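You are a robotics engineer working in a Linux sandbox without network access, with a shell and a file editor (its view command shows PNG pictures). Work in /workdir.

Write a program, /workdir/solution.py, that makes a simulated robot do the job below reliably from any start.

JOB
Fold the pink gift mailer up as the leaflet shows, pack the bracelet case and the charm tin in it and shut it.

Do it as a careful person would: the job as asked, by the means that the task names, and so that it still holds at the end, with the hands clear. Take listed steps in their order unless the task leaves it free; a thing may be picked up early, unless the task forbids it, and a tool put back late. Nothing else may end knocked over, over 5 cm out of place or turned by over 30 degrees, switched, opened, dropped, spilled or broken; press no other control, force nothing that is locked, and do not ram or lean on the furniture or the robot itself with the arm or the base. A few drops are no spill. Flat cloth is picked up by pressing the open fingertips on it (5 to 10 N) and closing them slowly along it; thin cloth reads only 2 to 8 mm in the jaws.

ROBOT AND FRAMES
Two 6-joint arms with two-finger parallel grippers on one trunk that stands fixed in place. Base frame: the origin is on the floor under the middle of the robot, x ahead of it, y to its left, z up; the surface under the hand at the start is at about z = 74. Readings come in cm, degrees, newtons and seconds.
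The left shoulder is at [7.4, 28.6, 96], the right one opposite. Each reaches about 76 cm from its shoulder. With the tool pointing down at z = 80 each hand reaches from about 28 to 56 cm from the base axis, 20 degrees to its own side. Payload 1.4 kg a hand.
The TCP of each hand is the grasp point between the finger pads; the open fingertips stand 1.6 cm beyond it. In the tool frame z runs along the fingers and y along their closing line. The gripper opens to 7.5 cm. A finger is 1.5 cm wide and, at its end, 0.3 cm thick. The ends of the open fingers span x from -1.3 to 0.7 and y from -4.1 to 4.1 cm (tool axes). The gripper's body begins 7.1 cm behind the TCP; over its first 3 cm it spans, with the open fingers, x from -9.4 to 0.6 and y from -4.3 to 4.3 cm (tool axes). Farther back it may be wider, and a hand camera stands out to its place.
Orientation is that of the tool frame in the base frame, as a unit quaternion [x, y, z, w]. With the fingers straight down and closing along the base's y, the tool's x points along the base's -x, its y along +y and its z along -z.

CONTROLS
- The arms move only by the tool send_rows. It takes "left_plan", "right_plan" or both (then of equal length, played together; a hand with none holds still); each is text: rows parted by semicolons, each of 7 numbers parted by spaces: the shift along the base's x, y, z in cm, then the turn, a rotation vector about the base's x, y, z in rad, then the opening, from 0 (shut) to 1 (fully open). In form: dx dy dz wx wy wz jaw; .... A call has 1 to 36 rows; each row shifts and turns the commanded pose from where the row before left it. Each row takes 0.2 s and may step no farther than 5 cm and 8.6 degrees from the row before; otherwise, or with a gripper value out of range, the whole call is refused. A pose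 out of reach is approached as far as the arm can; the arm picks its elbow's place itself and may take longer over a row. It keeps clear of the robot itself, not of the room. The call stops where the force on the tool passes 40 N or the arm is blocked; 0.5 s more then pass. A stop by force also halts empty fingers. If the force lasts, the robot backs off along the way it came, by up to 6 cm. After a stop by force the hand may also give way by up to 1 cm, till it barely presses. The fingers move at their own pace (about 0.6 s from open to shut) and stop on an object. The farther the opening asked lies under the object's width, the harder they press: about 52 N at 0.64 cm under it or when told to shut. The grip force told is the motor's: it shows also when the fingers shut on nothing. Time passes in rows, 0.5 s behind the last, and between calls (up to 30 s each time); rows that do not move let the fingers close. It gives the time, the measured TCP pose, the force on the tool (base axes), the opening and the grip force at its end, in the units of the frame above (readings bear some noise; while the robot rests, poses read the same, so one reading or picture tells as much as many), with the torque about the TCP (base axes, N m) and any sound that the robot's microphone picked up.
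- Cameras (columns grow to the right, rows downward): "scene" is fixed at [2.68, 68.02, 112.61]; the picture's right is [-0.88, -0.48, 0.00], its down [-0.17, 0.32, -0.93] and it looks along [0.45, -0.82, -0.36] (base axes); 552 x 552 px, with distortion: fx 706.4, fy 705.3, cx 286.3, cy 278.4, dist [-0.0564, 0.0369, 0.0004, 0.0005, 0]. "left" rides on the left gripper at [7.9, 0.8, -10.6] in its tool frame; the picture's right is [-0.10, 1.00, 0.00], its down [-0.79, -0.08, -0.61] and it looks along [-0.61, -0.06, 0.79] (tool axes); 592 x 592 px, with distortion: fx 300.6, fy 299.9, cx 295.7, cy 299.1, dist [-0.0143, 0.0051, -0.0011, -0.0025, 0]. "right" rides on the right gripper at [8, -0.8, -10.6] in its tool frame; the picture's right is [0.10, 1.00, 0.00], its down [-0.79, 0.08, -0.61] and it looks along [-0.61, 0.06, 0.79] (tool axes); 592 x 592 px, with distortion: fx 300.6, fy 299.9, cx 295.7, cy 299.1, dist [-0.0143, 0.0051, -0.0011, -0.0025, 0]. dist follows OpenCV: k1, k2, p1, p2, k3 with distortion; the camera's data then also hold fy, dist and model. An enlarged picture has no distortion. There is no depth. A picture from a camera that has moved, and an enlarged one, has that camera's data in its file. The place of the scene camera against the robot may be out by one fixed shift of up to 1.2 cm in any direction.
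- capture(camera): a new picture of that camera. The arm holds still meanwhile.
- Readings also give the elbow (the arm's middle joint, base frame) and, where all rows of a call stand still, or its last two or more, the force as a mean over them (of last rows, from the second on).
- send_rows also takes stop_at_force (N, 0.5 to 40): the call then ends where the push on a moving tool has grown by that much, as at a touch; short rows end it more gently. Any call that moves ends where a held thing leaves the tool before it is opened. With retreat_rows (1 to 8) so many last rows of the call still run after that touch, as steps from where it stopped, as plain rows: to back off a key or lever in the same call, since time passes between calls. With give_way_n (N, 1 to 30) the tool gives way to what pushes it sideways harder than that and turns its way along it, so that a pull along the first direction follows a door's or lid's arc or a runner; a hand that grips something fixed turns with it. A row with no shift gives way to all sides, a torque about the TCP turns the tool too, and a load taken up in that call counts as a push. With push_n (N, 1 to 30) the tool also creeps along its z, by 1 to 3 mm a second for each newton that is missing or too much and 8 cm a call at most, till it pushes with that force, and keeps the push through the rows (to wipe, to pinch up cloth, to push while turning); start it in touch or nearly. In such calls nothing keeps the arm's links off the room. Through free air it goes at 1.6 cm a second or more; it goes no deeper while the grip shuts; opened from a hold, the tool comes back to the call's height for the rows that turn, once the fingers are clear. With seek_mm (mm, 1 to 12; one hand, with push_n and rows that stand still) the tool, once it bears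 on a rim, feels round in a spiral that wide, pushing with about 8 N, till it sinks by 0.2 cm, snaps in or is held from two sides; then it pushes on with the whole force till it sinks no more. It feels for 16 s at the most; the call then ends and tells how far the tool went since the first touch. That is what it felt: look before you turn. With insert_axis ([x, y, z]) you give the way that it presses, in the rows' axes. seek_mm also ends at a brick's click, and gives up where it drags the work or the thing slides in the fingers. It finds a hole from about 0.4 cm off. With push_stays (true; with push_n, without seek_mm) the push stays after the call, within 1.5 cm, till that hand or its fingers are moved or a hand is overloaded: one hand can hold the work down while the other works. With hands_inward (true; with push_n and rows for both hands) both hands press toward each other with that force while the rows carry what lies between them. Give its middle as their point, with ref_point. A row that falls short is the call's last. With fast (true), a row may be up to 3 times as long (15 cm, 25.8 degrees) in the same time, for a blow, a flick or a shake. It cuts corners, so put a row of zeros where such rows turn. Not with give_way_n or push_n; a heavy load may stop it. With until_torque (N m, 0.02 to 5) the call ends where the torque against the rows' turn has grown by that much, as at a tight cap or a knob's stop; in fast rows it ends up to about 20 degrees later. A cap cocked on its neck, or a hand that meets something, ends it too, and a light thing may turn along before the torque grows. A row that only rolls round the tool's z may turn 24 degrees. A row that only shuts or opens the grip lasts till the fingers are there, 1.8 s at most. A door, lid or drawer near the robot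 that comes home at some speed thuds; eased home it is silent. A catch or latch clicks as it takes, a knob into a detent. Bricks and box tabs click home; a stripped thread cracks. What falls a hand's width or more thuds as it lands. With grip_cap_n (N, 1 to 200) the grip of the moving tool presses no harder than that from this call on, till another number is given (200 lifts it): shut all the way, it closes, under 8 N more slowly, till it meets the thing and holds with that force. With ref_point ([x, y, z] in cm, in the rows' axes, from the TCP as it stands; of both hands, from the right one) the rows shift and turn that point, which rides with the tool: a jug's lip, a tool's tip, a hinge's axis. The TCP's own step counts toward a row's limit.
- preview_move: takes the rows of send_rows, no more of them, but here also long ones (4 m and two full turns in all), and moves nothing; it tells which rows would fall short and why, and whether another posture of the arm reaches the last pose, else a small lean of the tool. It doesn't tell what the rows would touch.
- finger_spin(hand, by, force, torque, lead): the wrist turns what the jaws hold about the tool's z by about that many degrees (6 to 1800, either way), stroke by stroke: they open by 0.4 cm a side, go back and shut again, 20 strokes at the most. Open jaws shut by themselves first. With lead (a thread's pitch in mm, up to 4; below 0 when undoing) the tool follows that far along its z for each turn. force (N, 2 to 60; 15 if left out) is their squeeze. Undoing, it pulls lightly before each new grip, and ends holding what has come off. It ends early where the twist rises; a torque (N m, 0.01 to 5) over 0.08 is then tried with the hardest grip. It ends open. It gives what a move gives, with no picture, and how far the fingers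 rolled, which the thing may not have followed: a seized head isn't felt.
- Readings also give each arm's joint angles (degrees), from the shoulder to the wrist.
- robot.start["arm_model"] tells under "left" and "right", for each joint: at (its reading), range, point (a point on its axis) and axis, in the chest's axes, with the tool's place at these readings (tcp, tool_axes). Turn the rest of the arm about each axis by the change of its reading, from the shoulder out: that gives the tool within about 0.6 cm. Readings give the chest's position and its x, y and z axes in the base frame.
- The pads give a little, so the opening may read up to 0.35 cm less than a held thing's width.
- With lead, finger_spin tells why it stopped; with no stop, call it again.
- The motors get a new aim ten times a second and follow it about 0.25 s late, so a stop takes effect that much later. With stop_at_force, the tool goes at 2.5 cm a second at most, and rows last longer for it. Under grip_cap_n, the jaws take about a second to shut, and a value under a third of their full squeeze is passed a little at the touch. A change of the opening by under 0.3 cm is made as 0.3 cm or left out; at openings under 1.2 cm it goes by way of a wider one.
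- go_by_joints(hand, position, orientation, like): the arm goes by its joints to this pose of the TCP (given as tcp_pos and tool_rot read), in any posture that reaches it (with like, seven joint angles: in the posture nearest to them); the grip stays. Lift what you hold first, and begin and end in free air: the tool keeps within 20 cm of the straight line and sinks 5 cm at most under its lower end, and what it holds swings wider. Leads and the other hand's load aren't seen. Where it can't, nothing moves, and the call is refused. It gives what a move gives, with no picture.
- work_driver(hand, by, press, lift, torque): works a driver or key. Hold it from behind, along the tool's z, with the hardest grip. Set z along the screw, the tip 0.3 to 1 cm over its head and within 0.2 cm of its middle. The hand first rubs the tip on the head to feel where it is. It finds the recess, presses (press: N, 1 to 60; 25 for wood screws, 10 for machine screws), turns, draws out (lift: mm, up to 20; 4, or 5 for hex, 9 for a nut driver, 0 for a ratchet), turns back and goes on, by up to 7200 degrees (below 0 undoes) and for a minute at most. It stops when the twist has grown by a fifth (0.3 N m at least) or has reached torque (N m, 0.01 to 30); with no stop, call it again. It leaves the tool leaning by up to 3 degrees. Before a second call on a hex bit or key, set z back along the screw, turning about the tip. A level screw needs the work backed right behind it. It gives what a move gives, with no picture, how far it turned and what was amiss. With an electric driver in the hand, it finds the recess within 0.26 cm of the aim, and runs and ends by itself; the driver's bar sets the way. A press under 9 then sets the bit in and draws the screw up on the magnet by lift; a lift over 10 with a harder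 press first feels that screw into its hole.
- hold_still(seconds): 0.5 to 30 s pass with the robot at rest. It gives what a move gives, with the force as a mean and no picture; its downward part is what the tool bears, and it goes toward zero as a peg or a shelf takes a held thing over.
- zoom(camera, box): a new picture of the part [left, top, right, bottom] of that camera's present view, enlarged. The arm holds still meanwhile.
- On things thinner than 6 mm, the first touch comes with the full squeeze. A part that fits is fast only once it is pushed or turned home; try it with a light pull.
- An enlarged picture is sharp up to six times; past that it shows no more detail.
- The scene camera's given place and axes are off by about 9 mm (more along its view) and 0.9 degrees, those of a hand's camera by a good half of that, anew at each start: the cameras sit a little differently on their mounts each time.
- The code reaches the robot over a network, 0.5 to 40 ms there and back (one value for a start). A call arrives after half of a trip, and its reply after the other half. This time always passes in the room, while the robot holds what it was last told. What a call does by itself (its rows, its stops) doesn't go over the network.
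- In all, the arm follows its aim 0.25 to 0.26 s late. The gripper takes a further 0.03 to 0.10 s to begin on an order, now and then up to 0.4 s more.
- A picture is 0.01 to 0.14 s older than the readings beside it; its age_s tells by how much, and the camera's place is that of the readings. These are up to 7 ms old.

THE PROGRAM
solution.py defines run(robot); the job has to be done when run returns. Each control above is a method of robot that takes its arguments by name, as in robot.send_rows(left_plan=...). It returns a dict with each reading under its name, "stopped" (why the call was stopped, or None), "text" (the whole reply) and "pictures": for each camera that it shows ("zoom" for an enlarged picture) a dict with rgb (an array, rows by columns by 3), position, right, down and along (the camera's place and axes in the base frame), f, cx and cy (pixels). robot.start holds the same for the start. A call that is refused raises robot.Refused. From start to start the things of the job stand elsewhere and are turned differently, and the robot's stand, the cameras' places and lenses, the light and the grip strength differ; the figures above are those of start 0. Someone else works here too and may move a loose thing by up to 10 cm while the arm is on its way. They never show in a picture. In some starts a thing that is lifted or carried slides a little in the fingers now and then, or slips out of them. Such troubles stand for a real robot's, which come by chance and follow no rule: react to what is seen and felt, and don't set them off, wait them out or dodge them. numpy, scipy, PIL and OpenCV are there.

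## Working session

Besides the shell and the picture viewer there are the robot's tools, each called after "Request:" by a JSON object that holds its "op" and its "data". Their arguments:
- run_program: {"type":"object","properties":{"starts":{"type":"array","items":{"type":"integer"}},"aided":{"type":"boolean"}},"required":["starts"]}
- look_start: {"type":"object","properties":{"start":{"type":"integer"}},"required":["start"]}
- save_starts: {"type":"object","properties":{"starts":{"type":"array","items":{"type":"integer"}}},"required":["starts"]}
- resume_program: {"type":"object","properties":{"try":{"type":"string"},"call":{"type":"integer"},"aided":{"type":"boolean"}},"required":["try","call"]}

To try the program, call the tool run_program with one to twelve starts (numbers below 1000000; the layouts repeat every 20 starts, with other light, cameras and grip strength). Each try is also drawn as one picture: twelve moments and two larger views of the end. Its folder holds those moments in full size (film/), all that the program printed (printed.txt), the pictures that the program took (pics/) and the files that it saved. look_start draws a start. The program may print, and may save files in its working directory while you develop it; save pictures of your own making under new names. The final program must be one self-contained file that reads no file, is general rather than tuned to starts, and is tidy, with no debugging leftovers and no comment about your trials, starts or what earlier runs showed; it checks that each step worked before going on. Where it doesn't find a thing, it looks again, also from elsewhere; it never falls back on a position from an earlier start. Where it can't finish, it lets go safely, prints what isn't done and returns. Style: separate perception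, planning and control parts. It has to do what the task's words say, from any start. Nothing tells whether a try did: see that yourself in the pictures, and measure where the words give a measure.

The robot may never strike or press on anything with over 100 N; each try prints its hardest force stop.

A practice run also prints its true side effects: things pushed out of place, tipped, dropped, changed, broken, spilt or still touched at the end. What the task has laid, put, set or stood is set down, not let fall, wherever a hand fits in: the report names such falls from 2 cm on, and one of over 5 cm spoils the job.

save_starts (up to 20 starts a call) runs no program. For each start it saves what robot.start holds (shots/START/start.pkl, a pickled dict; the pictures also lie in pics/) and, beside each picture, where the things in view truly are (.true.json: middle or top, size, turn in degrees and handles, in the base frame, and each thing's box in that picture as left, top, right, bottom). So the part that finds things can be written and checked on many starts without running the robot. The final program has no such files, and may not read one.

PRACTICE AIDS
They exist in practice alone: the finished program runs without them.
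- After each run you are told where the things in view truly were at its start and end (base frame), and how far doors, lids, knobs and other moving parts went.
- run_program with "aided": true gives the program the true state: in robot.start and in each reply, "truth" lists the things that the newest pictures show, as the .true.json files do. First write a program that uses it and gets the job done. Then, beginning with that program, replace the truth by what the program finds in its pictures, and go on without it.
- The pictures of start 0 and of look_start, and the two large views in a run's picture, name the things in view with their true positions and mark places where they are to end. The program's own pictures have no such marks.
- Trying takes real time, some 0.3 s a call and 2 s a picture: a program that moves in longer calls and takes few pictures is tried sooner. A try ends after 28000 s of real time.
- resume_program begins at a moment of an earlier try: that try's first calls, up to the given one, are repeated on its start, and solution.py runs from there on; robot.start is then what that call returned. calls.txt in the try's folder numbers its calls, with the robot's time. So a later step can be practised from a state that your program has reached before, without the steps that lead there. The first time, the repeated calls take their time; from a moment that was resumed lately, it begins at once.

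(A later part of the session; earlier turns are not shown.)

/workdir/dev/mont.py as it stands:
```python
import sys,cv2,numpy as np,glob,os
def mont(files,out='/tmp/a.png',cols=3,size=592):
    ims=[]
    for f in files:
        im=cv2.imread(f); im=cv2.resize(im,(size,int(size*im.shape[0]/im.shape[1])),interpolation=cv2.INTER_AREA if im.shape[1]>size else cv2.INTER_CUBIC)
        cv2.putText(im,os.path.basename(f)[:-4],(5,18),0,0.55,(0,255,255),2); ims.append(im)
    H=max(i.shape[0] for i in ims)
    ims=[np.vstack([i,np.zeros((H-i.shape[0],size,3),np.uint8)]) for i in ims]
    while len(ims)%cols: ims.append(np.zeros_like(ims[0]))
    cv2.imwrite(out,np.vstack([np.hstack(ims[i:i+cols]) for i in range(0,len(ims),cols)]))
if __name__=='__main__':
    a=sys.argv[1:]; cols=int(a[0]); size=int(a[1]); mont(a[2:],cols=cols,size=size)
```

View /tmp/a.png

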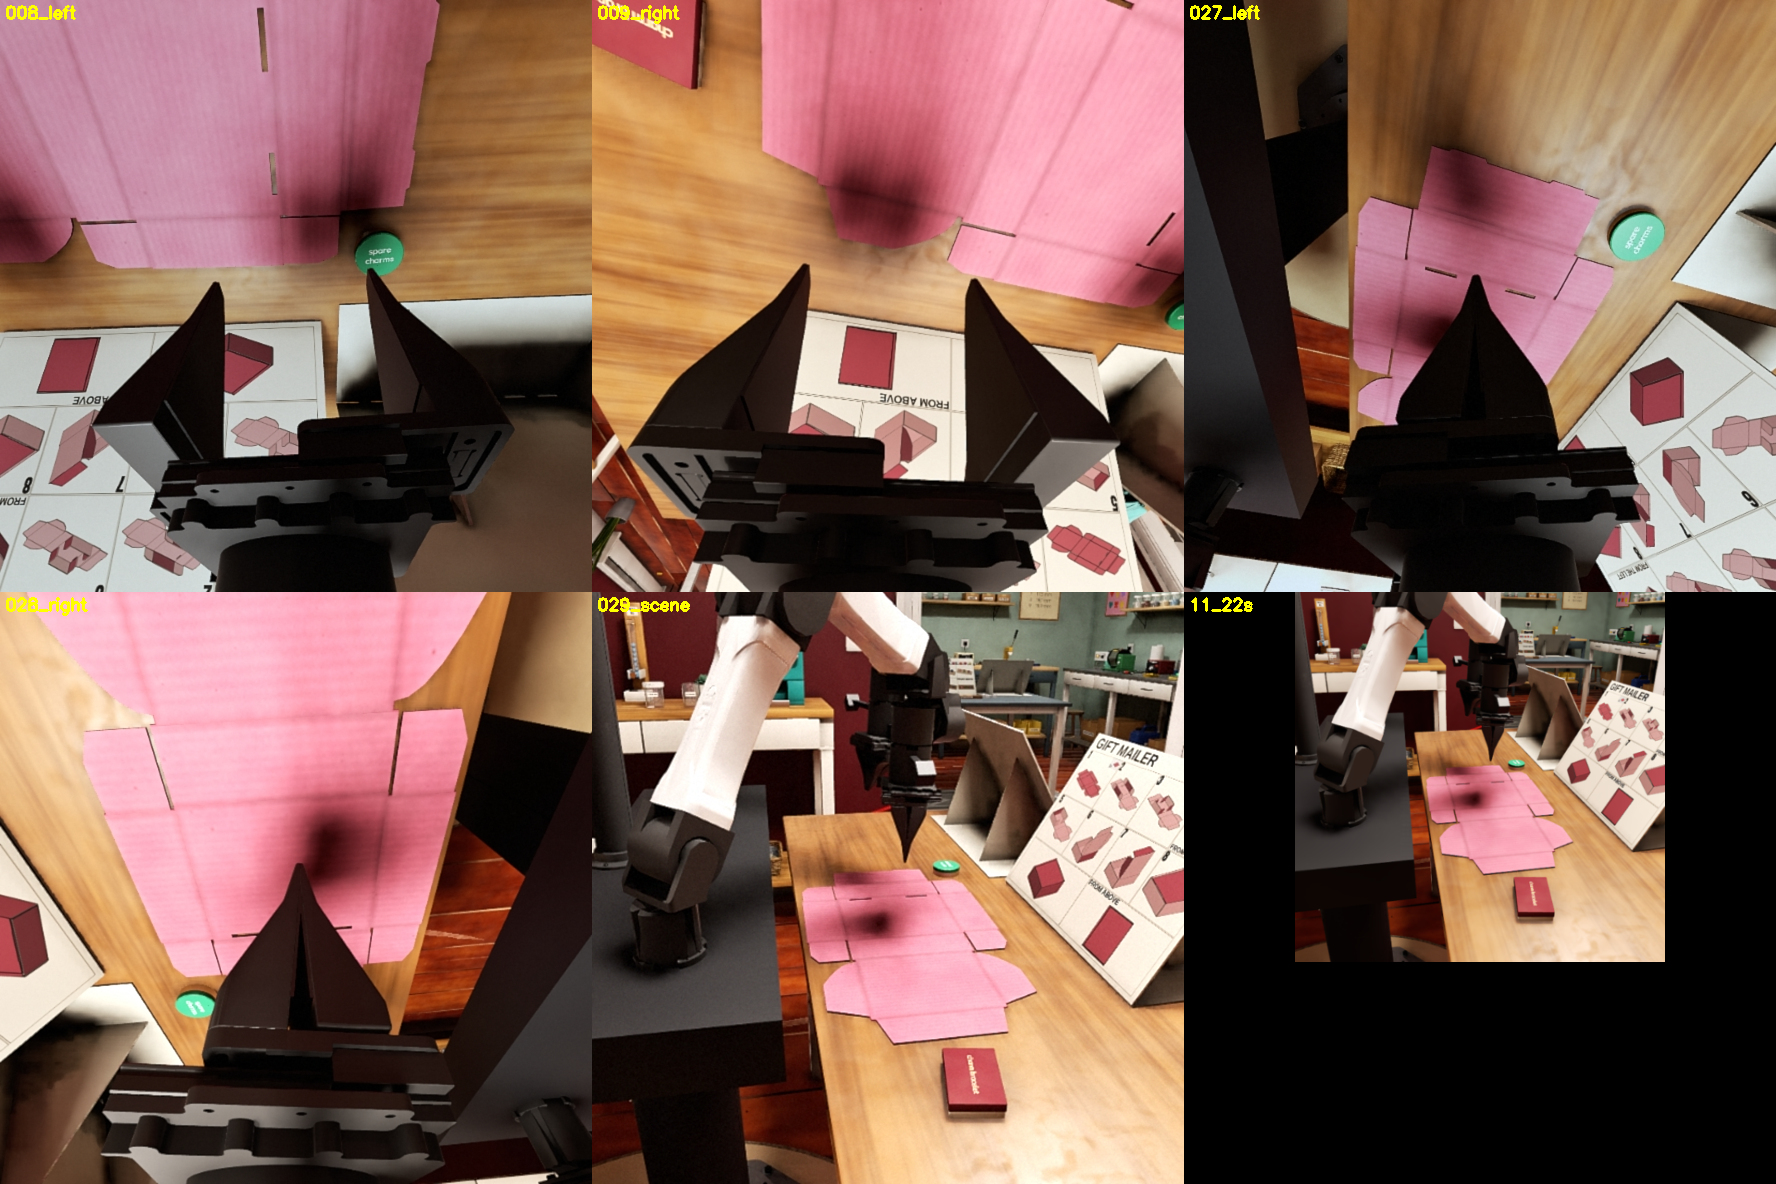

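```bash
cd /workdir; cat > dev/lib0.py <<'E'
import cv2, numpy as np, pickle, os, time, json
from scipy.spatial.transform import Rotation as Ro
np.set_printoptions(precision=2, suppress=True, linewidth=200)
DOWN = np.diag([-1.,1.,-1.])
def rot(axis, deg):
    a = {'x':[1,0,0],'y':[0,1,0],'z':[0,0,1]}[axis] if isinstance(axis,str) else axis
    return Ro.from_rotvec(np.array(a,float)/np.linalg.norm(a)*np.radians(deg)).as_matrix()
def rv(R): return Ro.from_matrix(R).as_rotvec()
def ex(w): return Ro.from_rotvec(w).as_matrix()
J = [0,1,3,4,5,6]
class Kin:
    def __init__(s, m, chest=(0,0,96.)):
        s.at = np.array(m['at'])[J]; s.range = np.array(m['range'])[J]
        s.pt = np.array(m['point'])[J]+chest; s.ax = np.array(m['axis'])[J]; s.ax /= np.linalg.norm(s.ax,axis=1)[:,None]
        s.tcp = np.array(m['tcp'])+chest
        U,_,V = np.linalg.svd(np.array(m['tool_axes']).T); s.R0 = U@V
    def fk(s, q, full=False):
        R = np.eye(3); t = np.zeros(3); P=[];A=[]; fr=[]
        Rs = Ro.from_rotvec(s.ax*np.radians(np.array(q)-s.at)[:,None]).as_matrix()
        for i in range(6):
            P.append(R@s.pt[i]+t); A.append(R@s.ax[i])
            t = t + R@(s.pt[i]-Rs[i]@s.pt[i]); R = R@Rs[i]; fr.append((R,t))
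        if full: return R@s.tcp+t, R@s.R0, np.array(P), np.array(A), fr
        return R@s.tcp+t, R@s.R0
    def ik(s, p, R, q0=None, margin=2):
        q = np.array(s.at if q0 is None else q0, float)
        for it in range(60):
            pp, RR, P, A, _ = s.fk(q, True)
            e = np.r_[p-pp, 15*rv(R@RR.T)]
            if np.linalg.norm(e) < 0.01: break
            Jm = np.vstack([np.cross(A, pp-P).T, 15*A.T])
            dq = np.degrees(Jm.T@np.linalg.solve(Jm@Jm.T+1.0*np.eye(6), e))
            dq *= min(1, 25/np.abs(dq).max())
            q = np.clip(q+dq, s.range[:,0]+margin, s.range[:,1]-margin)
        return q, np.linalg.norm(e)
class Bot:
    def __init__(s, robot):
        s.r = robot; s.last = robot.start; s.logf = open('log.txt','w'); s.pics=[]; s.n=0
        s.truth = {}
        if 'left_tcp_pos' not in s.last: s.last = robot.hold_still(seconds=0.5)
        s.cmd = {h: s.pose(h) for h in ('left','right')}
        s.jaw = {h: s.last[h+'_grip_width']/7.5 for h in ('left','right')}
        s.jaw = {h: 1.0 if v>0.98 else v for h,v in s.jaw.items()}
        s.note(robot.start)
    def note(s, r):
        for t in r.get('truth', []): s.truth[t['name'].replace('pink gift mailer ','')] = t
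    def log(s,*a): print(*a, file=s.logf, flush=True)
    def pose(s,h): return np.array(s.last[h+'_tcp_pos']), Ro.from_quat(s.last[h+'_tool_rot']).as_matrix()
    def q(s,h): return np.array(s.last[h+'_joint angles'])[J]
    def play(s, paths, **kw):
        """paths: hand -> list of (p,R,jaw), one per row"""
        n = max(len(v) for v in paths.values())
        for a in range(0,n,36):
            args = {}
            for h,v in paths.items():
                v = v+[v[-1]]*(n-len(v)); out=[]
                for p,R,j in v[a:a+36]:
                    p0,R0 = s.cmd[h]
                    out.append('%.4f %.4f %.4f %.6f %.6f %.6f %.3f' % (*(p-p0), *rv(R@R0.T), j)); s.cmd[h]=(np.array(p,float),R); s.jaw[h]=j
                args[h+'_plan'] = '; '.join(out)
            s.last = s.r.send_rows(**args, **kw); s.note(s.last)
            if s.last['stopped']:
                s.log('STOP', s.last['stopped'])
                for h in paths: s.cmd[h] = s.pose(h)
                break
        for l in s.last['text'].split('\n'):
            if 'sound' in l or 'short' in l or 'heard' in l: s.log('   TEXT', l)
        return s.last
    def seg(s, h, way, step=2.5, turn=7, jaw=None):
        out=[]; p0,R0 = s.cmd[h]; j = s.jaw[h] if jaw is None else jaw
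        for w in way:
            p,R = np.array(w[0],float), w[1]
            if len(w)>2: j=w[2]
            r = rv(R@R0.T); n = max(1,int(np.ceil(max(np.linalg.norm(p-p0)/step, np.degrees(np.linalg.norm(r))/turn))))
            out += [(p0+(p-p0)*k/n, ex(r*k/n)@R0, j) for k in range(1,n+1)]
            p0,R0 = p,R
        return out
    def move(s, left=None, right=None, step=2.5, turn=7, still=0, **kw):
        paths = {h: s.seg(h,w,step,turn) for h,w in (('left',left),('right',right)) if w}
        for h in paths: paths[h] += [paths[h][-1]]*still
        return s.play(paths, **kw)
    def cap(s, cam, box=None, tag=''):
        r = s.r.capture(camera=cam) if box is None else s.r.zoom(camera=cam, box=list(box))
        s.note(r); p = dict(r['pictures'][cam if box is None else 'zoom']); p['cam']=cam; p['tag']=tag
        p['read'] = {k:v for k,v in s.last.items() if k not in ('pictures','truth','text')}; p['truth']=dict(s.truth)
        s.pics.append(p); return p
    def save(s): pickle.dump(dict(pics=s.pics, start={k:v for k,v in s.r.start.items()}), open('data.pkl','wb'))
    def show(s, tag, hands=('left','right')):
        for h in hands:
            p,R = s.pose(h); s.log(tag, h[0], 't%.1f'%s.last['t'], p, 'err', p-s.cmd[h][0], np.degrees(rv(R@s.cmd[h][1].T)).round(1), 'F', s.last[h+'_force'], 'w', s.last[h+'_grip_width'])
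    def angles(s):
        return ' '.join('%s=%.0f'%(''.join(w[0] for w in k.split()), t['now']) for k,t in sorted(s.truth.items()) if 'now' in t)
    def box(s):
        m = s.truth['pink gift mailer']; return np.array(m['centre']), (m['yaw']%360)-180
E
cat > solution.py <<'E'
import sys; sys.path.insert(0,'/workdir/dev')
from lib0 import *
def run(robot):
    b = Bot(robot); c,yaw = b.box(); rng=np.random.default_rng(0)
    K = {h: Kin(robot.start['arm_model'][h]) for h in ('left','right')}
    park = {'left':([28,42,97],DOWN),'right':([28,-42,97],DOWN)}
    b.move(left=[park['left']], right=[park['right']])
    for h,sg in (('left',1),('right',-1)):
        b.cap(h,(180,200,410,430),'tips')
        n=0
        while n<26:
            p = c+[rng.uniform(-12,10), sg*rng.uniform(-12,16), rng.uniform(5,16)]
            if n<2: p = c+[4, sg*(8-14*n), 24]
            R = rot('z',-sg*rng.uniform(-20,110))@rot('y',rng.uniform(-30,25))@rot('x',rng.uniform(-25,25))@DOWN
            if n<2: R = rot('y',10)@DOWN
            q,e = K[h].ik(p,R,b.q(h))
            if e>0.05 and n>=2: continue
            n+=1
            b.move(**{h:[(p,R,0.0)]}, still=2); b.show('pose%d'%n,[h])
            b.cap(h)
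            if n<=2:
                for bx in [(0,0,296,296),(296,0,592,296),(148,0,444,296)]: b.cap(h,bx,'z')
        b.move(**{h:[(b.cmd[h][0]*[1,1,0]+[0,0,95],DOWN),(*park[h],1.0)]})
    b.save()
E
```

```text
(no output)
```

Request:
{"op": "run_program", "data": {"starts": [14], "aided": true}}

```text
start 14: the program ran to its end; ended at 156 s after 121 calls; force stops 0; side effects: none; picture: runs/004_start14/film.png
truly, at the start (base frame, cm): pink gift mailer middle [38.2, 3.9, 74.1], turned 177.0 degrees; bracelet case middle [41.8, -40.7, 74.9], turned 24.0 degrees; pink gift mailer inside top [38.2, 3.7, 74.3], turned 177.0 degrees; charm tin middle [38.3, 33.7, 74.8], turned -66.0 degrees; pink gift mailer wall top middle [38.8, 17.6, 74.1], turned to -0.0 degrees (shut 90.0, open 0.0); pink gift mailer front wall middle [38.7, 14.4, 74.1], turned to -0.0 degrees (shut 90.0, open 0.0); pink gift mailer inner wall middle [38.9, 20.7, 74.1], turned to -0.0 degrees (shut 90.0, open 0.0); pink gift mailer right front ear middle [27.2, 14.6, 74.1], turned to -0.0 degrees (shut 90.0, open 0.0); pink gift mailer left front ear middle [50.1, 13.6, 74.1], turned to -0.0 degrees (shut 90.0, open 0.0); pink gift mailer right lid wing middle [26.8, -16.5, 74.1], turned to 0.0 degrees (shut 90.0, open 0.0); pink gift mailer right side middle [26.7, 4.4, 74.1], turned to -0.0 degrees (shut 90.0, open 0.0); pink gift mailer lid middle [37.2, -16.6, 74.1], turned to 0.0 degrees (shut 90.0, open 0.0); pink gift mailer right back ear middle [26.2, -5.9, 74.1], turned to 0.0 degrees (shut 90.0, open 0.0); pink gift mailer back wall middle [37.7, -6.7, 74.1], turned to -0.0 degrees (shut 90.0, open 0.0); pink gift mailer lid flap middle [36.8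, -26.2, 74.1], turned to 0.0 degrees (shut 90.0, open 0.0); pink gift mailer left side middle [49.7, 3.3, 74.1], turned to -0.0 degrees (shut 90.0, open 0.0)
truly, at the end (base frame, cm): pink gift mailer middle [38.2, 3.9, 74.1], turned 177.0 degrees; bracelet case middle [41.8, -40.7, 74.9], turned 24.0 degrees; pink gift mailer inside top [38.2, 3.7, 74.3], turned 177.0 degrees; charm tin middle [38.3, 33.7, 74.8], turned -66.0 degrees
truly, parts that move: pink gift mailer wall top turns from 90 (shut) to 0 (open) degrees: -0 at the start, -0 to -0 on the way, -0 at the end; pink gift mailer front wall turns from 90 (shut) to 0 (open) degrees: -0 at the start, -0 to -0 on the way, -0 at the end; pink gift mailer inner wall turns from 90 (shut) to 0 (open) degrees: -0 at the start, -0 to -0 on the way, -0 at the end; pink gift mailer right front ear turns from 90 (shut) to 0 (open) degrees: -0 at the start, -0 to -0 on the way, -0 at the end; pink gift mailer left front ear turns from 90 (shut) to 0 (open) degrees: -0 at the start, -0 to -0 on the way, -0 at the end; pink gift mailer right lid wing turns from 90 (shut) to 0 (open) degrees: 0 at the start, 0 to 0 on the way, 0 at the end; pink gift mailer right side turns from 90 (shut) to 0 (open) degrees: -0 at the start, -0 to -0 on the way, -0 at the end; pink gift mailer lid turns from 90 (shut) to 0 (open) degrees: 0 at the start, 0 to 0 on the way, 0 at the end
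```

```bash
cd /workdir; d=$(ls -d runs/* | tail -1); head -8 $d/log.txt; python3 dev/mont.py 5 400 $(ls $d/pics/*.png | sed -n 4,23p)
```

```text
   TEXT left hand out of reach, approached as far as the arm can: row 11 (row 11: joint 4 at its end (1 is at the shoulder); short by 2.4 cm and 1.0 degrees)
pose1 l t5.7 [38.19 20.7  97.71] err [-4.01  8.8  -0.39] [ 0.1 -3.9 -0.6] F [-8.0, 1.9, -2.3] w 0.0
   TEXT left hand out of reach, approached as far as the arm can: row 2 (row 2: joint 4 at its end (1 is at the shoulder); short by 1.2 cm and 0.0 degrees)
pose2 l t6.8 [37.95 17.24 97.56] err [-4.25 19.34 -0.54] [-0.1 -3.9 -0.7] F [-6.8, 2.6, -2.4] w 0.0
pose3 l t9.7 [28.36 22.9  78.97] err [-4.43 19.16 -0.44] [-0.5 -3.4 -0.8] F [-0.2, 0.1, 2.9] w 0.0
pose4 l t13.8 [35.46 21.84 89.5 ] err [-4.28 19.2  -0.57] [-3.2  0.9 -0.1] F [3.0, -2.7, -0.9] w 0.0
pose5 l t16.0 [36.88 22.05 80.17] err [-4.47 19.26 -0.42] [-3.  -0.9  0.2] F [-6.2, 1.0, 2.5] w 0.0
pose6 l t18.3 [32.47 36.01 88.56] err [-4.42 19.2  -0.81] [-2.  -3.3  0. ] F [0.2, 1.6, -3.0] w 0.0
```

View /tmp/a.png

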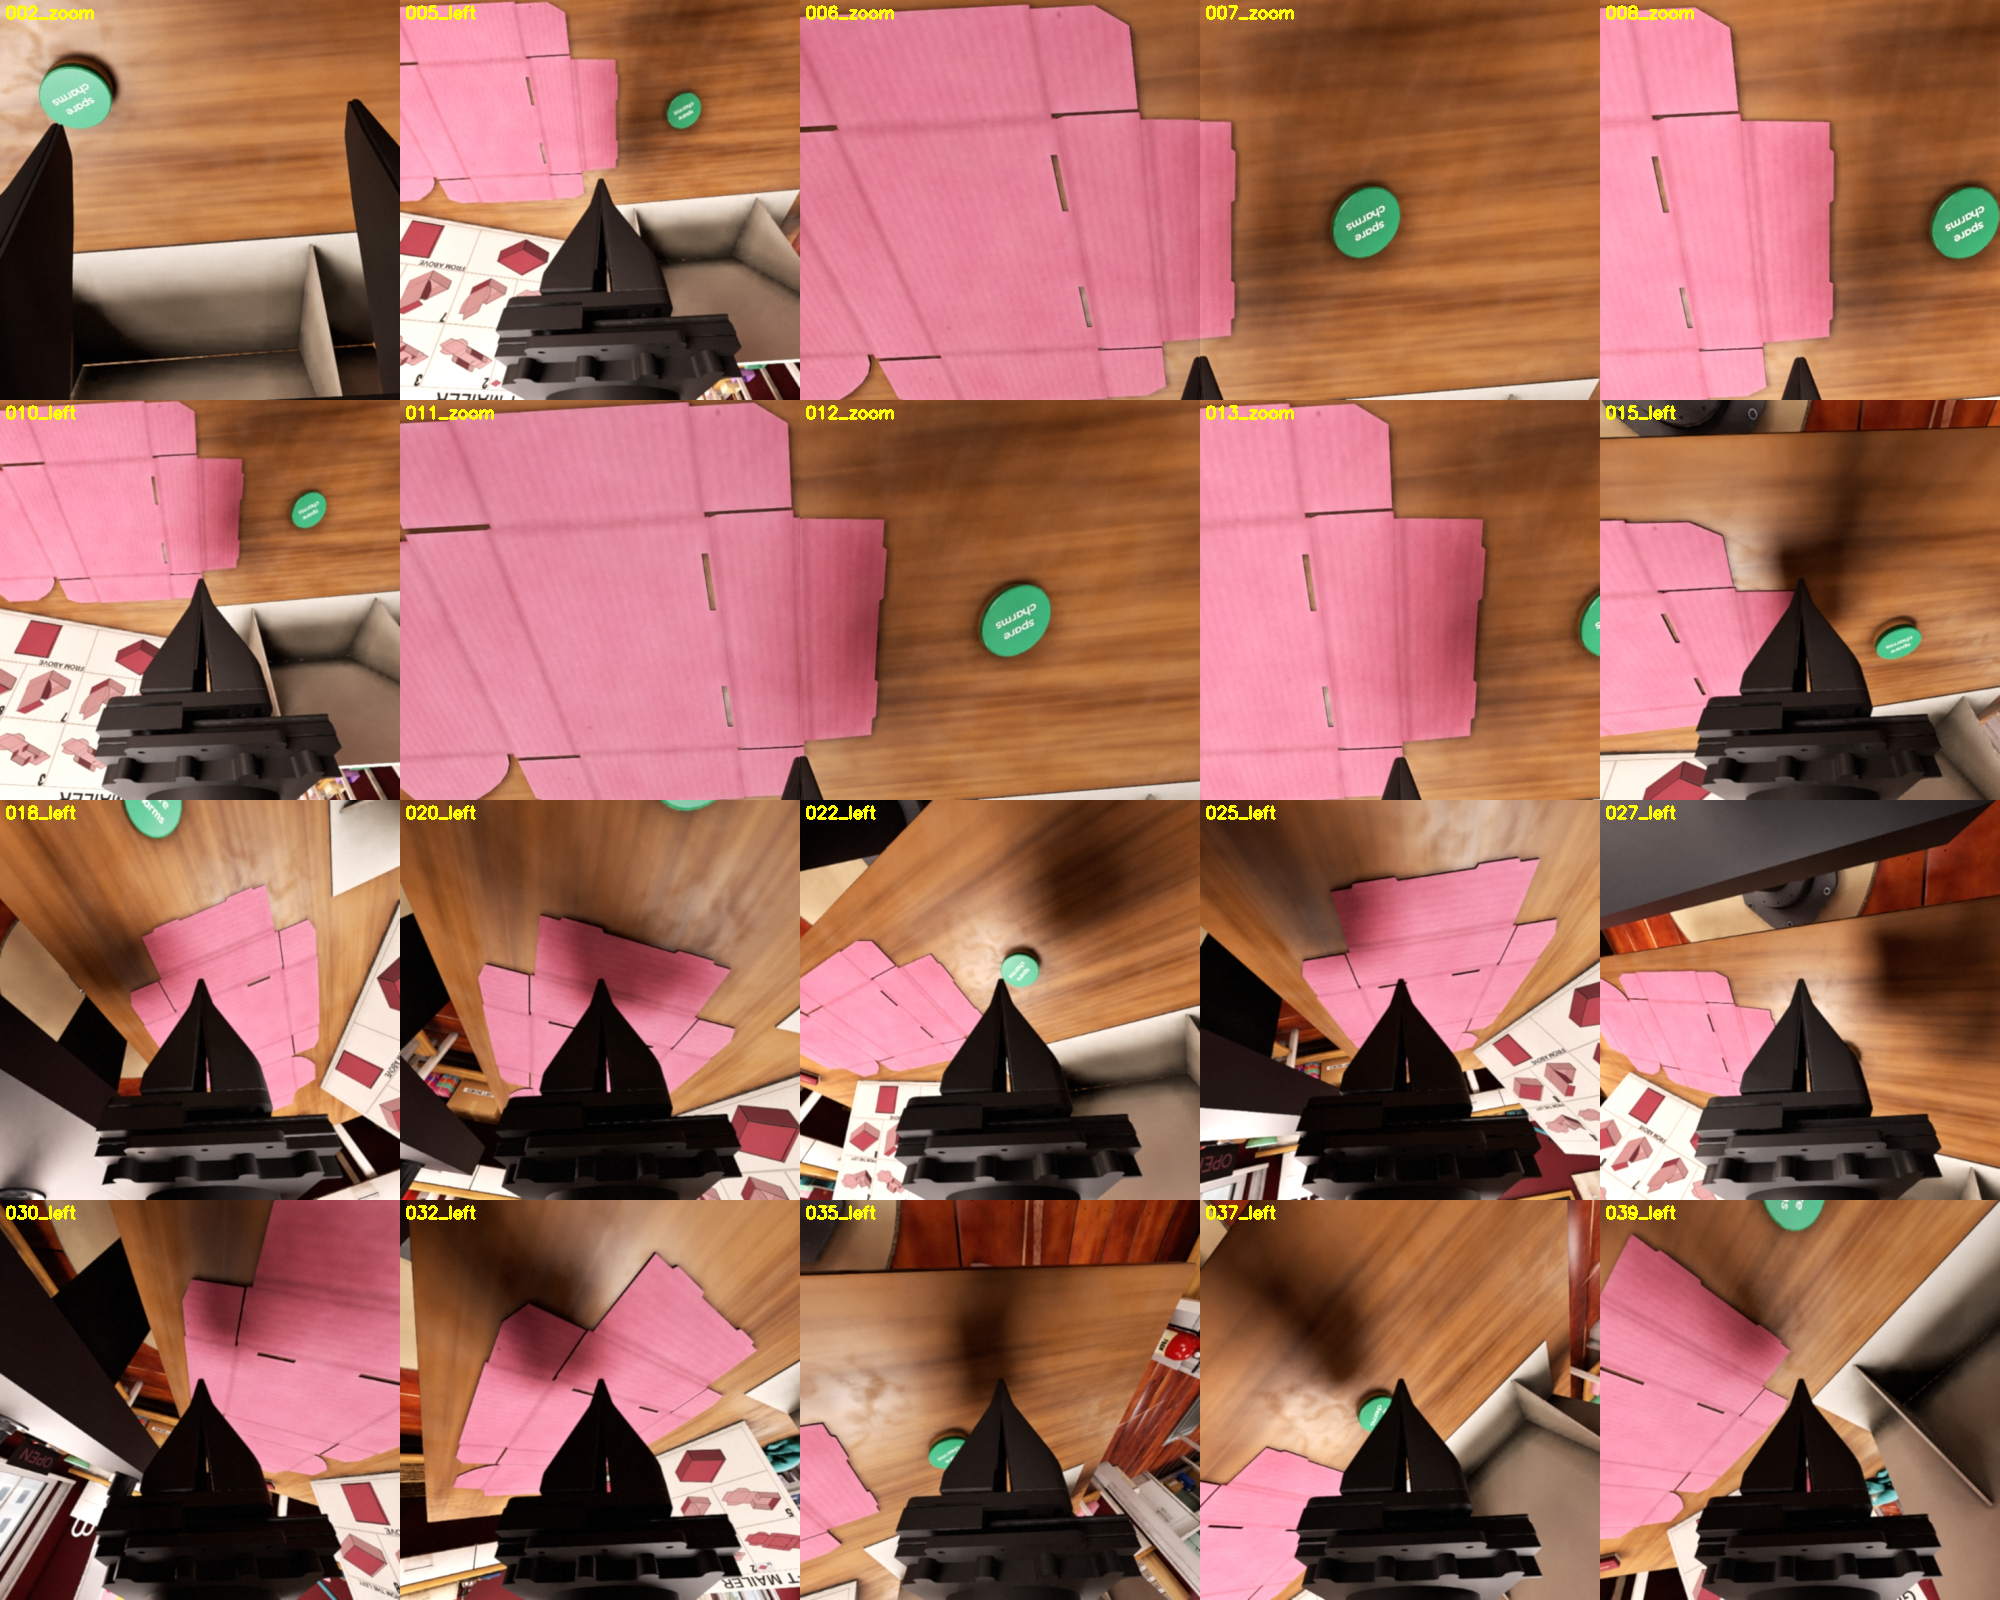

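```bash
cd /workdir; cat > dev/cam0.py <<'E'
from lib0 import *
def camR(p): 
    U,_,V=np.linalg.svd(np.array([p['right'],p['down'],p['along']]).T); return U@V
def proj(p,X,pos=None,R=None):
    R = camR(p) if R is None else R; pos = p['position'] if pos is None else pos
    Y=(X-pos)@R; x=Y[...,0]/Y[...,2]; y=Y[...,1]/Y[...,2]
    if 'dist' in p:
        k1,k2,p1,p2,k3=p['dist']; r=x*x+y*y; g=1+k1*r+k2*r*r+k3*r**3
        x,y=x*g+2*p1*x*y+p2*(r+2*x*x), y*g+p1*(r+2*y*y)+2*p2*x*y
    uv=np.stack([p['f']*x+p['cx'],p.get('fy',p['f'])*y+p['cy']],-1)
    uv[Y[...,2]<1]=-1e4
    return uv
def rectify(p,c,yaw,s=20,xr=(-17,17),yr=(-35,23),z=74.3,pos=None,R=None):
    X,Y=np.meshgrid(np.arange(xr[0],xr[1],1/s),np.arange(yr[0],yr[1],1/s),indexing='ij')
    W=np.stack([X,Y,0*X],-1)@rot('z',yaw).T+[c[0],c[1],z]
    uv=proj(p,W,pos,R).astype(np.float32)
    return cv2.remap(p['rgb'],uv[...,0],uv[...,1],cv2.INTER_LINEAR)
E
cd dev; python3 -c "
from cam0 import *
D=pickle.load(open('../runs/004_start14/data.pkl','rb'))
P=D['pics']
ims=[]
for i in [2,6,33+1,33+2,33+5,33+6]:
    print(i,P[i]['cam'],P[i]['tag'],P[i]['position'])
    ims.append(rectify(P[i],[38.2,3.9],-2.7,s=16))
cv2.imwrite('/tmp/a.png',np.vstack([np.hstack(ims[i:i+2]) for i in (0,2,4)])[...,::-1])
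"
```

```text
2 left z [ 31.44  21.46 109.14]
6 left z [ 31.21  18.04 109.02]
34 right  [ 31.22 -17.68 108.41]
35 right z [ 31.22 -17.67 108.41]
38 right  [ 31.29 -15.27 108.09]
39 right z [ 31.29 -15.26 108.09]
```

View /tmp/a.png

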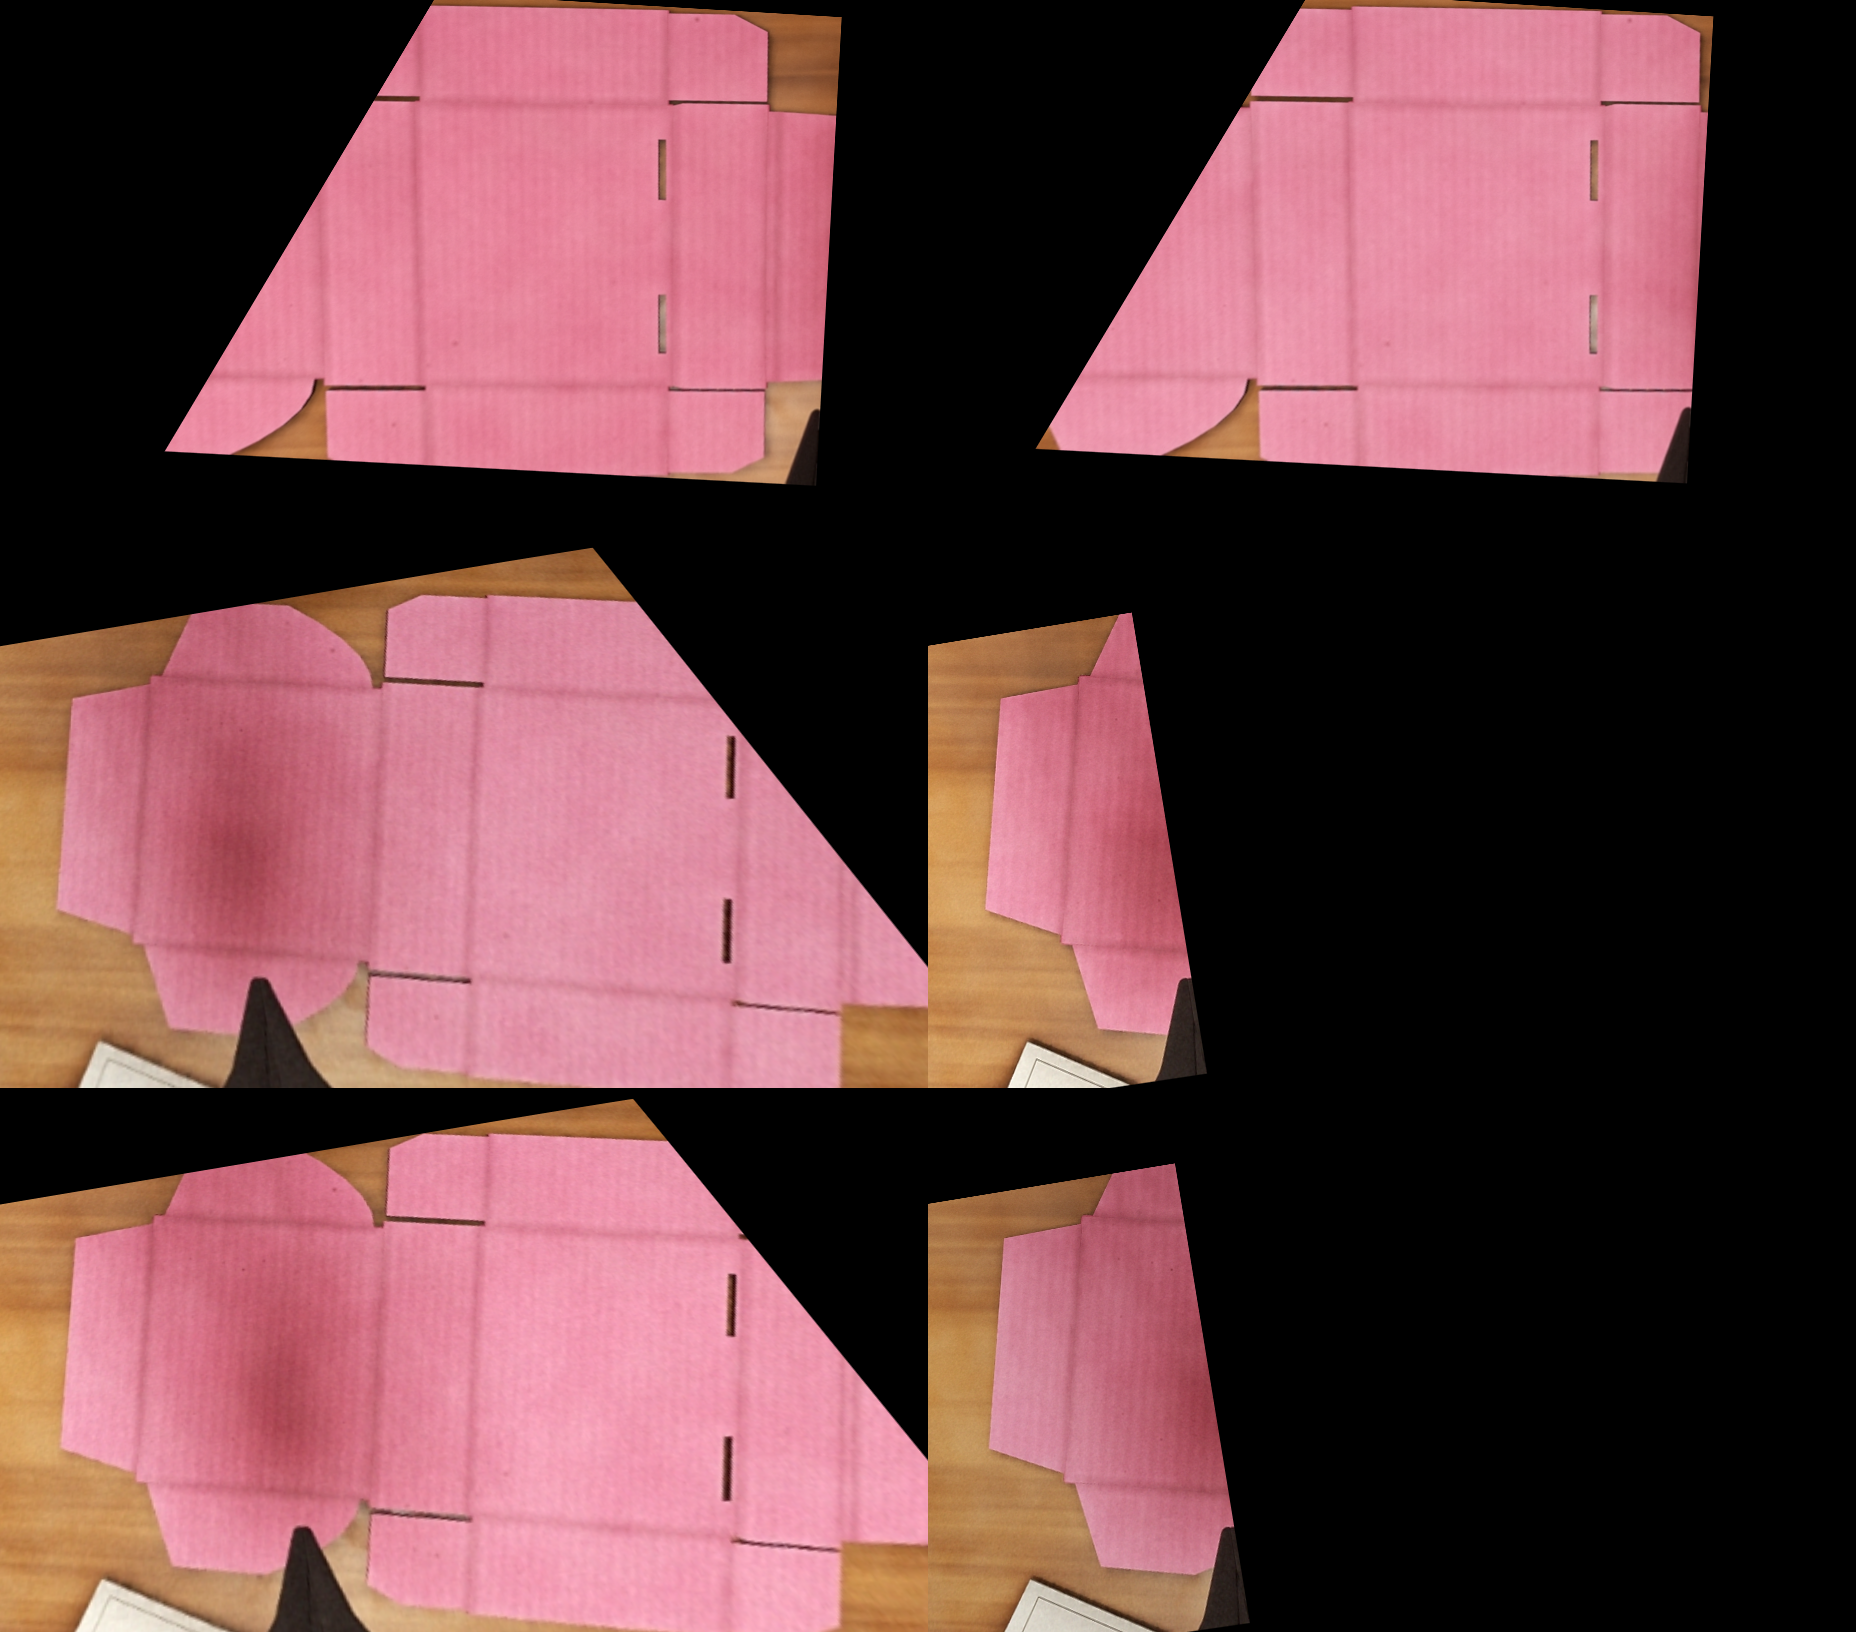

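```bash
cd /workdir/dev; cat > flat0.py <<'E'
from cam0 import *
from scipy.ndimage import map_coordinates
def mirror(P): return [(-x,y) for x,y in P][::-1]
def sym(P): return P+mirror(P)
HALF=[(0,-32.45),(6.6,-32.45),(7.7,-27.67),(8.2,-27.67),(8.2,-26.9),(13.1,-24.9),(13.1,-19.3),(12.0,-17.3),(10.8,-15.5),(9.6,-14.4),(8.2,-13.9),(8.2,-13.37),(8.55,-13.37),(8.85,-13.2),(13.1,-13.2),(14.2,-11.3),(14.2,-7.33),(14.4,-7.33),
 (14.4,7.33),(14.2,7.33),(14.2,11.3),(13.1,13.2),(8.85,13.2),(8.65,13.35),(8.2,13.35),(8.2,14.0),(7.9,19.5),(6.5,19.5),(6.4,19.8),(3.3,19.8),(3.2,19.5),(0,19.5)]
SLOT=[(3,6.72),(3,7.2),(6.7,7.2),(6.7,6.72)]
def samples(half=HALF,slot=SLOT,ds=0.4):
    X=[];N=[];I=[]
    for k,poly in enumerate((half+mirror(half)[1:-1],slot,mirror(slot))):
        poly=np.array(poly,float)
        for i,(a,b) in enumerate(zip(poly,np.roll(poly,-1,0))):
            L=np.linalg.norm(b-a)
            if L<0.9: continue
            d=(b-a)/L
            for s in np.arange(0.3,L-0.25,ds): X.append(a+d*s); N.append([d[1],-d[0]]); I.append((k,i))
    return np.c_[X,np.zeros(len(X))],np.c_[N,np.zeros(len(N))],np.array(I)
def feat(rgb):
    f=rgb.astype(np.float32); return cv2.GaussianBlur(f[...,0]+f[...,2]-2*f[...,1],(0,0),0.7)
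def fit(p,c,yaw,pos=None,R=None,z=74.3,S=None,rads=(30,30,20,20,12,8,5,4,3,3)):
    X,N,I=samples() if S is None else S; Rz=rot('z',yaw); X=X@Rz.T+[c[0],c[1],z]; N=N@Rz.T
    pos0=p['position']; R0=camR(p); pos=pos0.copy() if pos is None else pos; R=R0.copy() if R is None else R
    F=feat(p['rgb']); H=F.shape[0]; G=cv2.GaussianBlur(p['rgb'].max(2),(0,0),1)
    for rad in rads:
        rad=int(rad*p['f']/300)
        uv=proj(p,X,pos,R); T=np.cross([0,0,1.],N); t=proj(p,X+0.05*T,pos,R)-uv; n=np.stack([t[:,1],-t[:,0]],1); n/=np.linalg.norm(n,axis=1)[:,None]+1e-9
        n*=np.sign(((proj(p,X+0.05*N,pos,R)-uv)*n).sum(1))[:,None]
        ok=(uv>4).all(1)&(uv<H-5).all(1)
        if 'mask' in p: ok&=~p['mask'][np.clip(uv[:,1],0,H-1).astype(int),np.clip(uv[:,0],0,H-1).astype(int)]
        if rad>8*p['f']/300: ok&=I[:,0]==0
        s=np.arange(-rad-1,rad+1.1,0.5); Q=uv[:,None]+s[None,:,None]*n[:,None]
        pr=map_coordinates(F,[Q[...,1],Q[...,0]],order=1,mode='nearest'); g=pr[:,:-2]-pr[:,2:]
        k=np.clip(g.argmax(1),1,g.shape[1]-2); a=np.arange(len(k)); g0,g1,g2=g[a,k-1],g[a,k],g[a,k+1]
        d=s[k+1]+0.5*np.clip(0.5*(g0-g2)/(g0-2*g1+g2-1e-6),-1,1); ok&=(g1>12*300/p['f'])&(np.abs(d)<rad)
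        tgt=uv+d[:,None]*n
        if 'mask' in p: ok&=~p['mask'][np.clip(tgt[:,1],0,H-1).astype(int),np.clip(tgt[:,0],0,H-1).astype(int)]
        for it in range(4):
            def res(x): return ((proj(p,X,pos+x[:3],ex(x[3:])@R)-tgt)*n).sum(1)
            r=res(np.zeros(6)); Jm=np.stack([(res(np.eye(6)[i]*1e-4)-r)/1e-4 for i in range(6)],1)
            sc=max(rad/4,0.6); w=ok/(1+(r/sc)**2)/sc**2*0.3
            Pr=np.diag([1/1.5**2]*3+[1/0.06**2]*3); e=np.r_[pos-pos0,rv(R@R0.T)]
            A=Jm.T@(Jm*w[:,None])+Pr; x=-np.linalg.solve(A,Jm.T@(w*r)+Pr@e); pos=pos+x[:3]; R=ex(x[3:])@R
    return dict(pos=pos,R=R,cov=np.linalg.inv(A),n=int((ok&(np.abs(r)<1.5)).sum()),rms=np.sqrt(np.median(r[ok]**2)) if ok.any() else 9,r=r,ok=ok,uv=uv)
def addmask(P,cam):
    full=[p for p in P if p['cam']==cam and p['tag']=='' ]
    st=np.stack([p['rgb'].max(2) for p in full]); m=(np.percentile(st,80,axis=0)<110).astype(np.uint8); m[440:]=1
    m=cv2.dilate(m,np.ones((9,9)))>0
    for p in full: p['mask']=m
    return full
if __name__=='__main__':
    D=pickle.load(open('../runs/004_start14/data.pkl','rb')); P=D['pics']; c=[38.2,3.9]; yaw=-2.7
    acc=0;cnt=0
    for cam in ('left','right'):
        for p in addmask(P,cam):
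            o=fit(p,c,yaw); p['fit']=o
            print(cam,o['n'],'%.2f'%o['rms'],o['pos']-p['position'],np.degrees(rv(o['R']@camR(p).T)),np.sqrt(np.diag(o['cov']))[:3])
            if o['n']>120 and o['rms']<0.8:
                q=dict(p); q['rgb']=np.dstack([p['rgb'],(~p['mask']).astype(np.uint8)*255]); im=rectify(q,c,yaw,s=30,pos=o['pos'],R=o['R']).astype(float)
                X,Y=np.meshgrid(np.arange(-17,17,1/30),np.arange(-35,23,1/30),indexing='ij'); d=np.sqrt((X+c[0]-o['pos'][0])**2+(Y+c[1]-o['pos'][1])**2+(o['pos'][2]-74)**2)
                w=(im[...,3]>250)*((o['pos'][2]-74)/d**2)**4*1e6; acc=acc+im[...,:3]*w[...,None]; cnt=cnt+w
    pickle.dump(P,open('/tmp/P.pkl','wb'))
    im=(acc/(cnt[...,None]+1e-9)).astype(np.uint8); np.save('/tmp/avg.npy',im)
    im=im.copy(); pl=np.array(HALF+mirror(HALF))
    for x,y in pl: cv2.circle(im,(int((y+35)*30),int((x+17)*30)),2,(0,0,255),-1)
    cv2.imwrite('/tmp/a.png',im[...,::-1])
E
python3 flat0.py
```

```text
left 212 0.35 [ 0.87 -0.49 -0.63] [ 1.16 -1.51  0.48] [0.23 0.13 0.1 ]
left 200 0.35 [ 0.76 -0.58 -0.67] [ 1.11 -1.68  0.49] [0.24 0.12 0.1 ]
left 69 0.36 [-0.27 -1.12 -0.42] [ 3.31 -3.22  1.06] [0.33 0.19 0.15]
left 225 0.22 [-0.04 -0.36 -0.03] [-0.18 -1.17  0.69] [0.18 0.05 0.06]
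left 204 0.25 [-1.01 -0.58 -0.3 ] [ 0.54 -3.01  1.08] [0.07 0.02 0.05]
left 239 0.24 [ 0.08 -0.47 -0.12] [ 1.79 -1.59  0.78] [0.11 0.07 0.13]
left 259 0.31 [-0.32 -0.26  0.09] [ 0.45 -1.31  1.2 ] [0.06 0.02 0.05]
left 243 0.30 [-0.12 -0.55 -0.48] [ 2.39 -1.7   0.42] [0.09 0.09 0.15]
left 178 0.25 [-0.16 -0.34  0.22] [ 1.08 -1.56  0.79] [0.05 0.03 0.06]
left 251 0.27 [-0.43 -0.65 -0.35] [-0.13 -2.37  1.61] [0.03 0.02 0.05]
left 28 0.08 [ 0.48  0.39 -0.05] [ 0.72 -1.25 -0.04] [1.12 1.   1.26]
left 39 0.10 [ 0.18 -0.14 -0.54] [ 0.07 -2.27  0.69] [0.94 0.34 1.01]
left 158 0.17 [-0.07 -0.57 -0.48] [ 0.37 -2.4   1.13] [0.11 0.06 0.09]
left 221 0.25 [-0.42 -0.28  0.07] [ 0.95 -0.87  0.78] [0.14 0.06 0.08]
left 0 9.00 [0. 0. 0.] [0. 0. 0.] [1.5 1.5 1.5]
left 107 0.30 [-0.24 -0.58 -1.13] [ 0.37 -2.14  0.64] [0.37 0.39 0.22]
left 38 0.12 [ 0.2  -0.   -0.05] [-0.1  -1.84  0.69] [0.78 1.22 1.25]
left 229 0.23 [ 0.08 -0.45 -0.67] [ 2.3  -1.2   0.72] [0.07 0.07 0.13]
left 191 0.26 [ 0.35 -0.54 -0.77] [ 1.96 -1.4   0.66] [0.12 0.06 0.09]
left 300 0.21 [-0.6  -0.67 -0.31] [ 0.99 -2.03  1.54] [0.08 0.03 0.1 ]
left 102 0.11 [-1.46 -0.05  0.24] [ 0.56 -1.78  1.53] [0.56 0.73 0.53]
left 225 0.27 [-0.38 -0.57 -0.41] [-0.59 -2.33  1.54] [0.06 0.07 0.08]
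left 136 0.27 [ 0.38 -0.56 -0.84] [ 0.11 -2.4   0.94] [0.13 0.15 0.23]
left 60 0.14 [-0.96  0.32  1.07] [ 0.22 -1.23  1.53] [0.75 0.49 0.78]
left 210 0.19 [-0.41  0.02  0.65] [ 1.56 -1.57  1.1 ] [0.11 0.15 0.18]
left 323 0.31 [-0.56 -0.85 -0.39] [-0.61 -2.3   1.6 ] [0.04 0.03 0.06]
right 282 0.49 [ 1.53  0.02 -0.43] [-3.05  2.35  3.58] [0.16 0.09 0.05]
right 278 0.46 [ 1.52 -0.04 -0.49] [-3.25  2.1   3.45] [0.16 0.09 0.04]
right 151 0.23 [ 1.2   0.91 -0.04] [-3.88  1.26  2.17] [0.04 0.03 0.04]
right 37 0.12 [0.6  1.26 0.08] [-0.97  0.46  2.94] [0.49 0.28 0.44]
right 88 0.24 [ 1.87  1.04 -0.28] [-0.64  3.47  3.72] [0.3  0.17 0.26]
right 166 0.22 [ 0.88  1.85 -0.52] [-1.53  2.69  2.97] [0.07 0.04 0.06]
right 226 0.27 [ 1.49  0.72 -0.11] [-2.77  3.29  2.14] [0.06 0.04 0.07]
right 21 0.20 [ 0.38 -0.4  -0.2 ] [-1.06  0.53  1.92] [0.97 1.21 1.39]
right 160 0.30 [ 1.54  0.71 -0.11] [-4.01  2.15  2.68] [0.05 0.03 0.03]
right 122 0.26 [ 1.44 -1.16 -0.73] [-3.44  2.23  3.72] [0.16 0.26 0.19]
right 246 0.25 [1.25 1.28 0.1 ] [-2.42  1.75  2.37] [0.03 0.01 0.03]
right 123 0.31 [ 1.35 -0.34 -0.38] [-2.86  3.36  2.67] [0.24 0.12 0.28]
right 212 0.25 [ 1.56  0.6  -0.31] [-0.52  2.83  3.16] [0.09 0.09 0.09]
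right 175 0.27 [ 1.04  1.   -0.41] [-4.46  0.59  2.43] [0.07 0.04 0.1 ]
right 117 0.26 [ 1.71 -0.49  0.08] [-4.33  3.82  2.51] [0.16 0.16 0.24]
right 271 0.23 [ 1.07  1.69 -0.33] [-1.71  1.9   2.48] [0.06 0.04 0.06]
right 154 0.28 [ 1.04  1.23 -0.94] [-2.98  3.38  2.68] [0.12 0.1  0.1 ]
right 195 0.34 [ 1.49  0.49 -0.09] [-3.79  1.05  2.25] [0.09 0.03 0.03]
right 167 0.24 [ 0.79  1.58 -0.85] [-1.87  3.15  3.14] [0.09 0.08 0.12]
right 192 0.26 [ 1.32  1.34 -0.17] [-1.64  2.45  3.43] [0.06 0.02 0.05]
right 151 0.32 [ 1.67  0.68 -0.14] [-3.43  3.18  3.01] [0.1  0.06 0.06]
right 87 0.25 [ 1.64  0.52 -0.03] [-1.2   2.47  3.96] [0.32 0.2  0.28]
right 69 0.22 [ 1.32  0.97 -0.37] [-2.77  3.    1.84] [0.14 0.07 0.19]
right 116 0.27 [ 1.6   0.82 -0.12] [-1.73  3.03  3.21] [0.08 0.04 0.1 ]
right 248 0.26 [ 1.56  0.84 -0.24] [-4.2   2.39  2.1 ] [0.05 0.04 0.07]
right 60 0.21 [ 1.65 -0.88  0.04] [0.25 4.44 3.55] [0.14 0.6  0.35]
```

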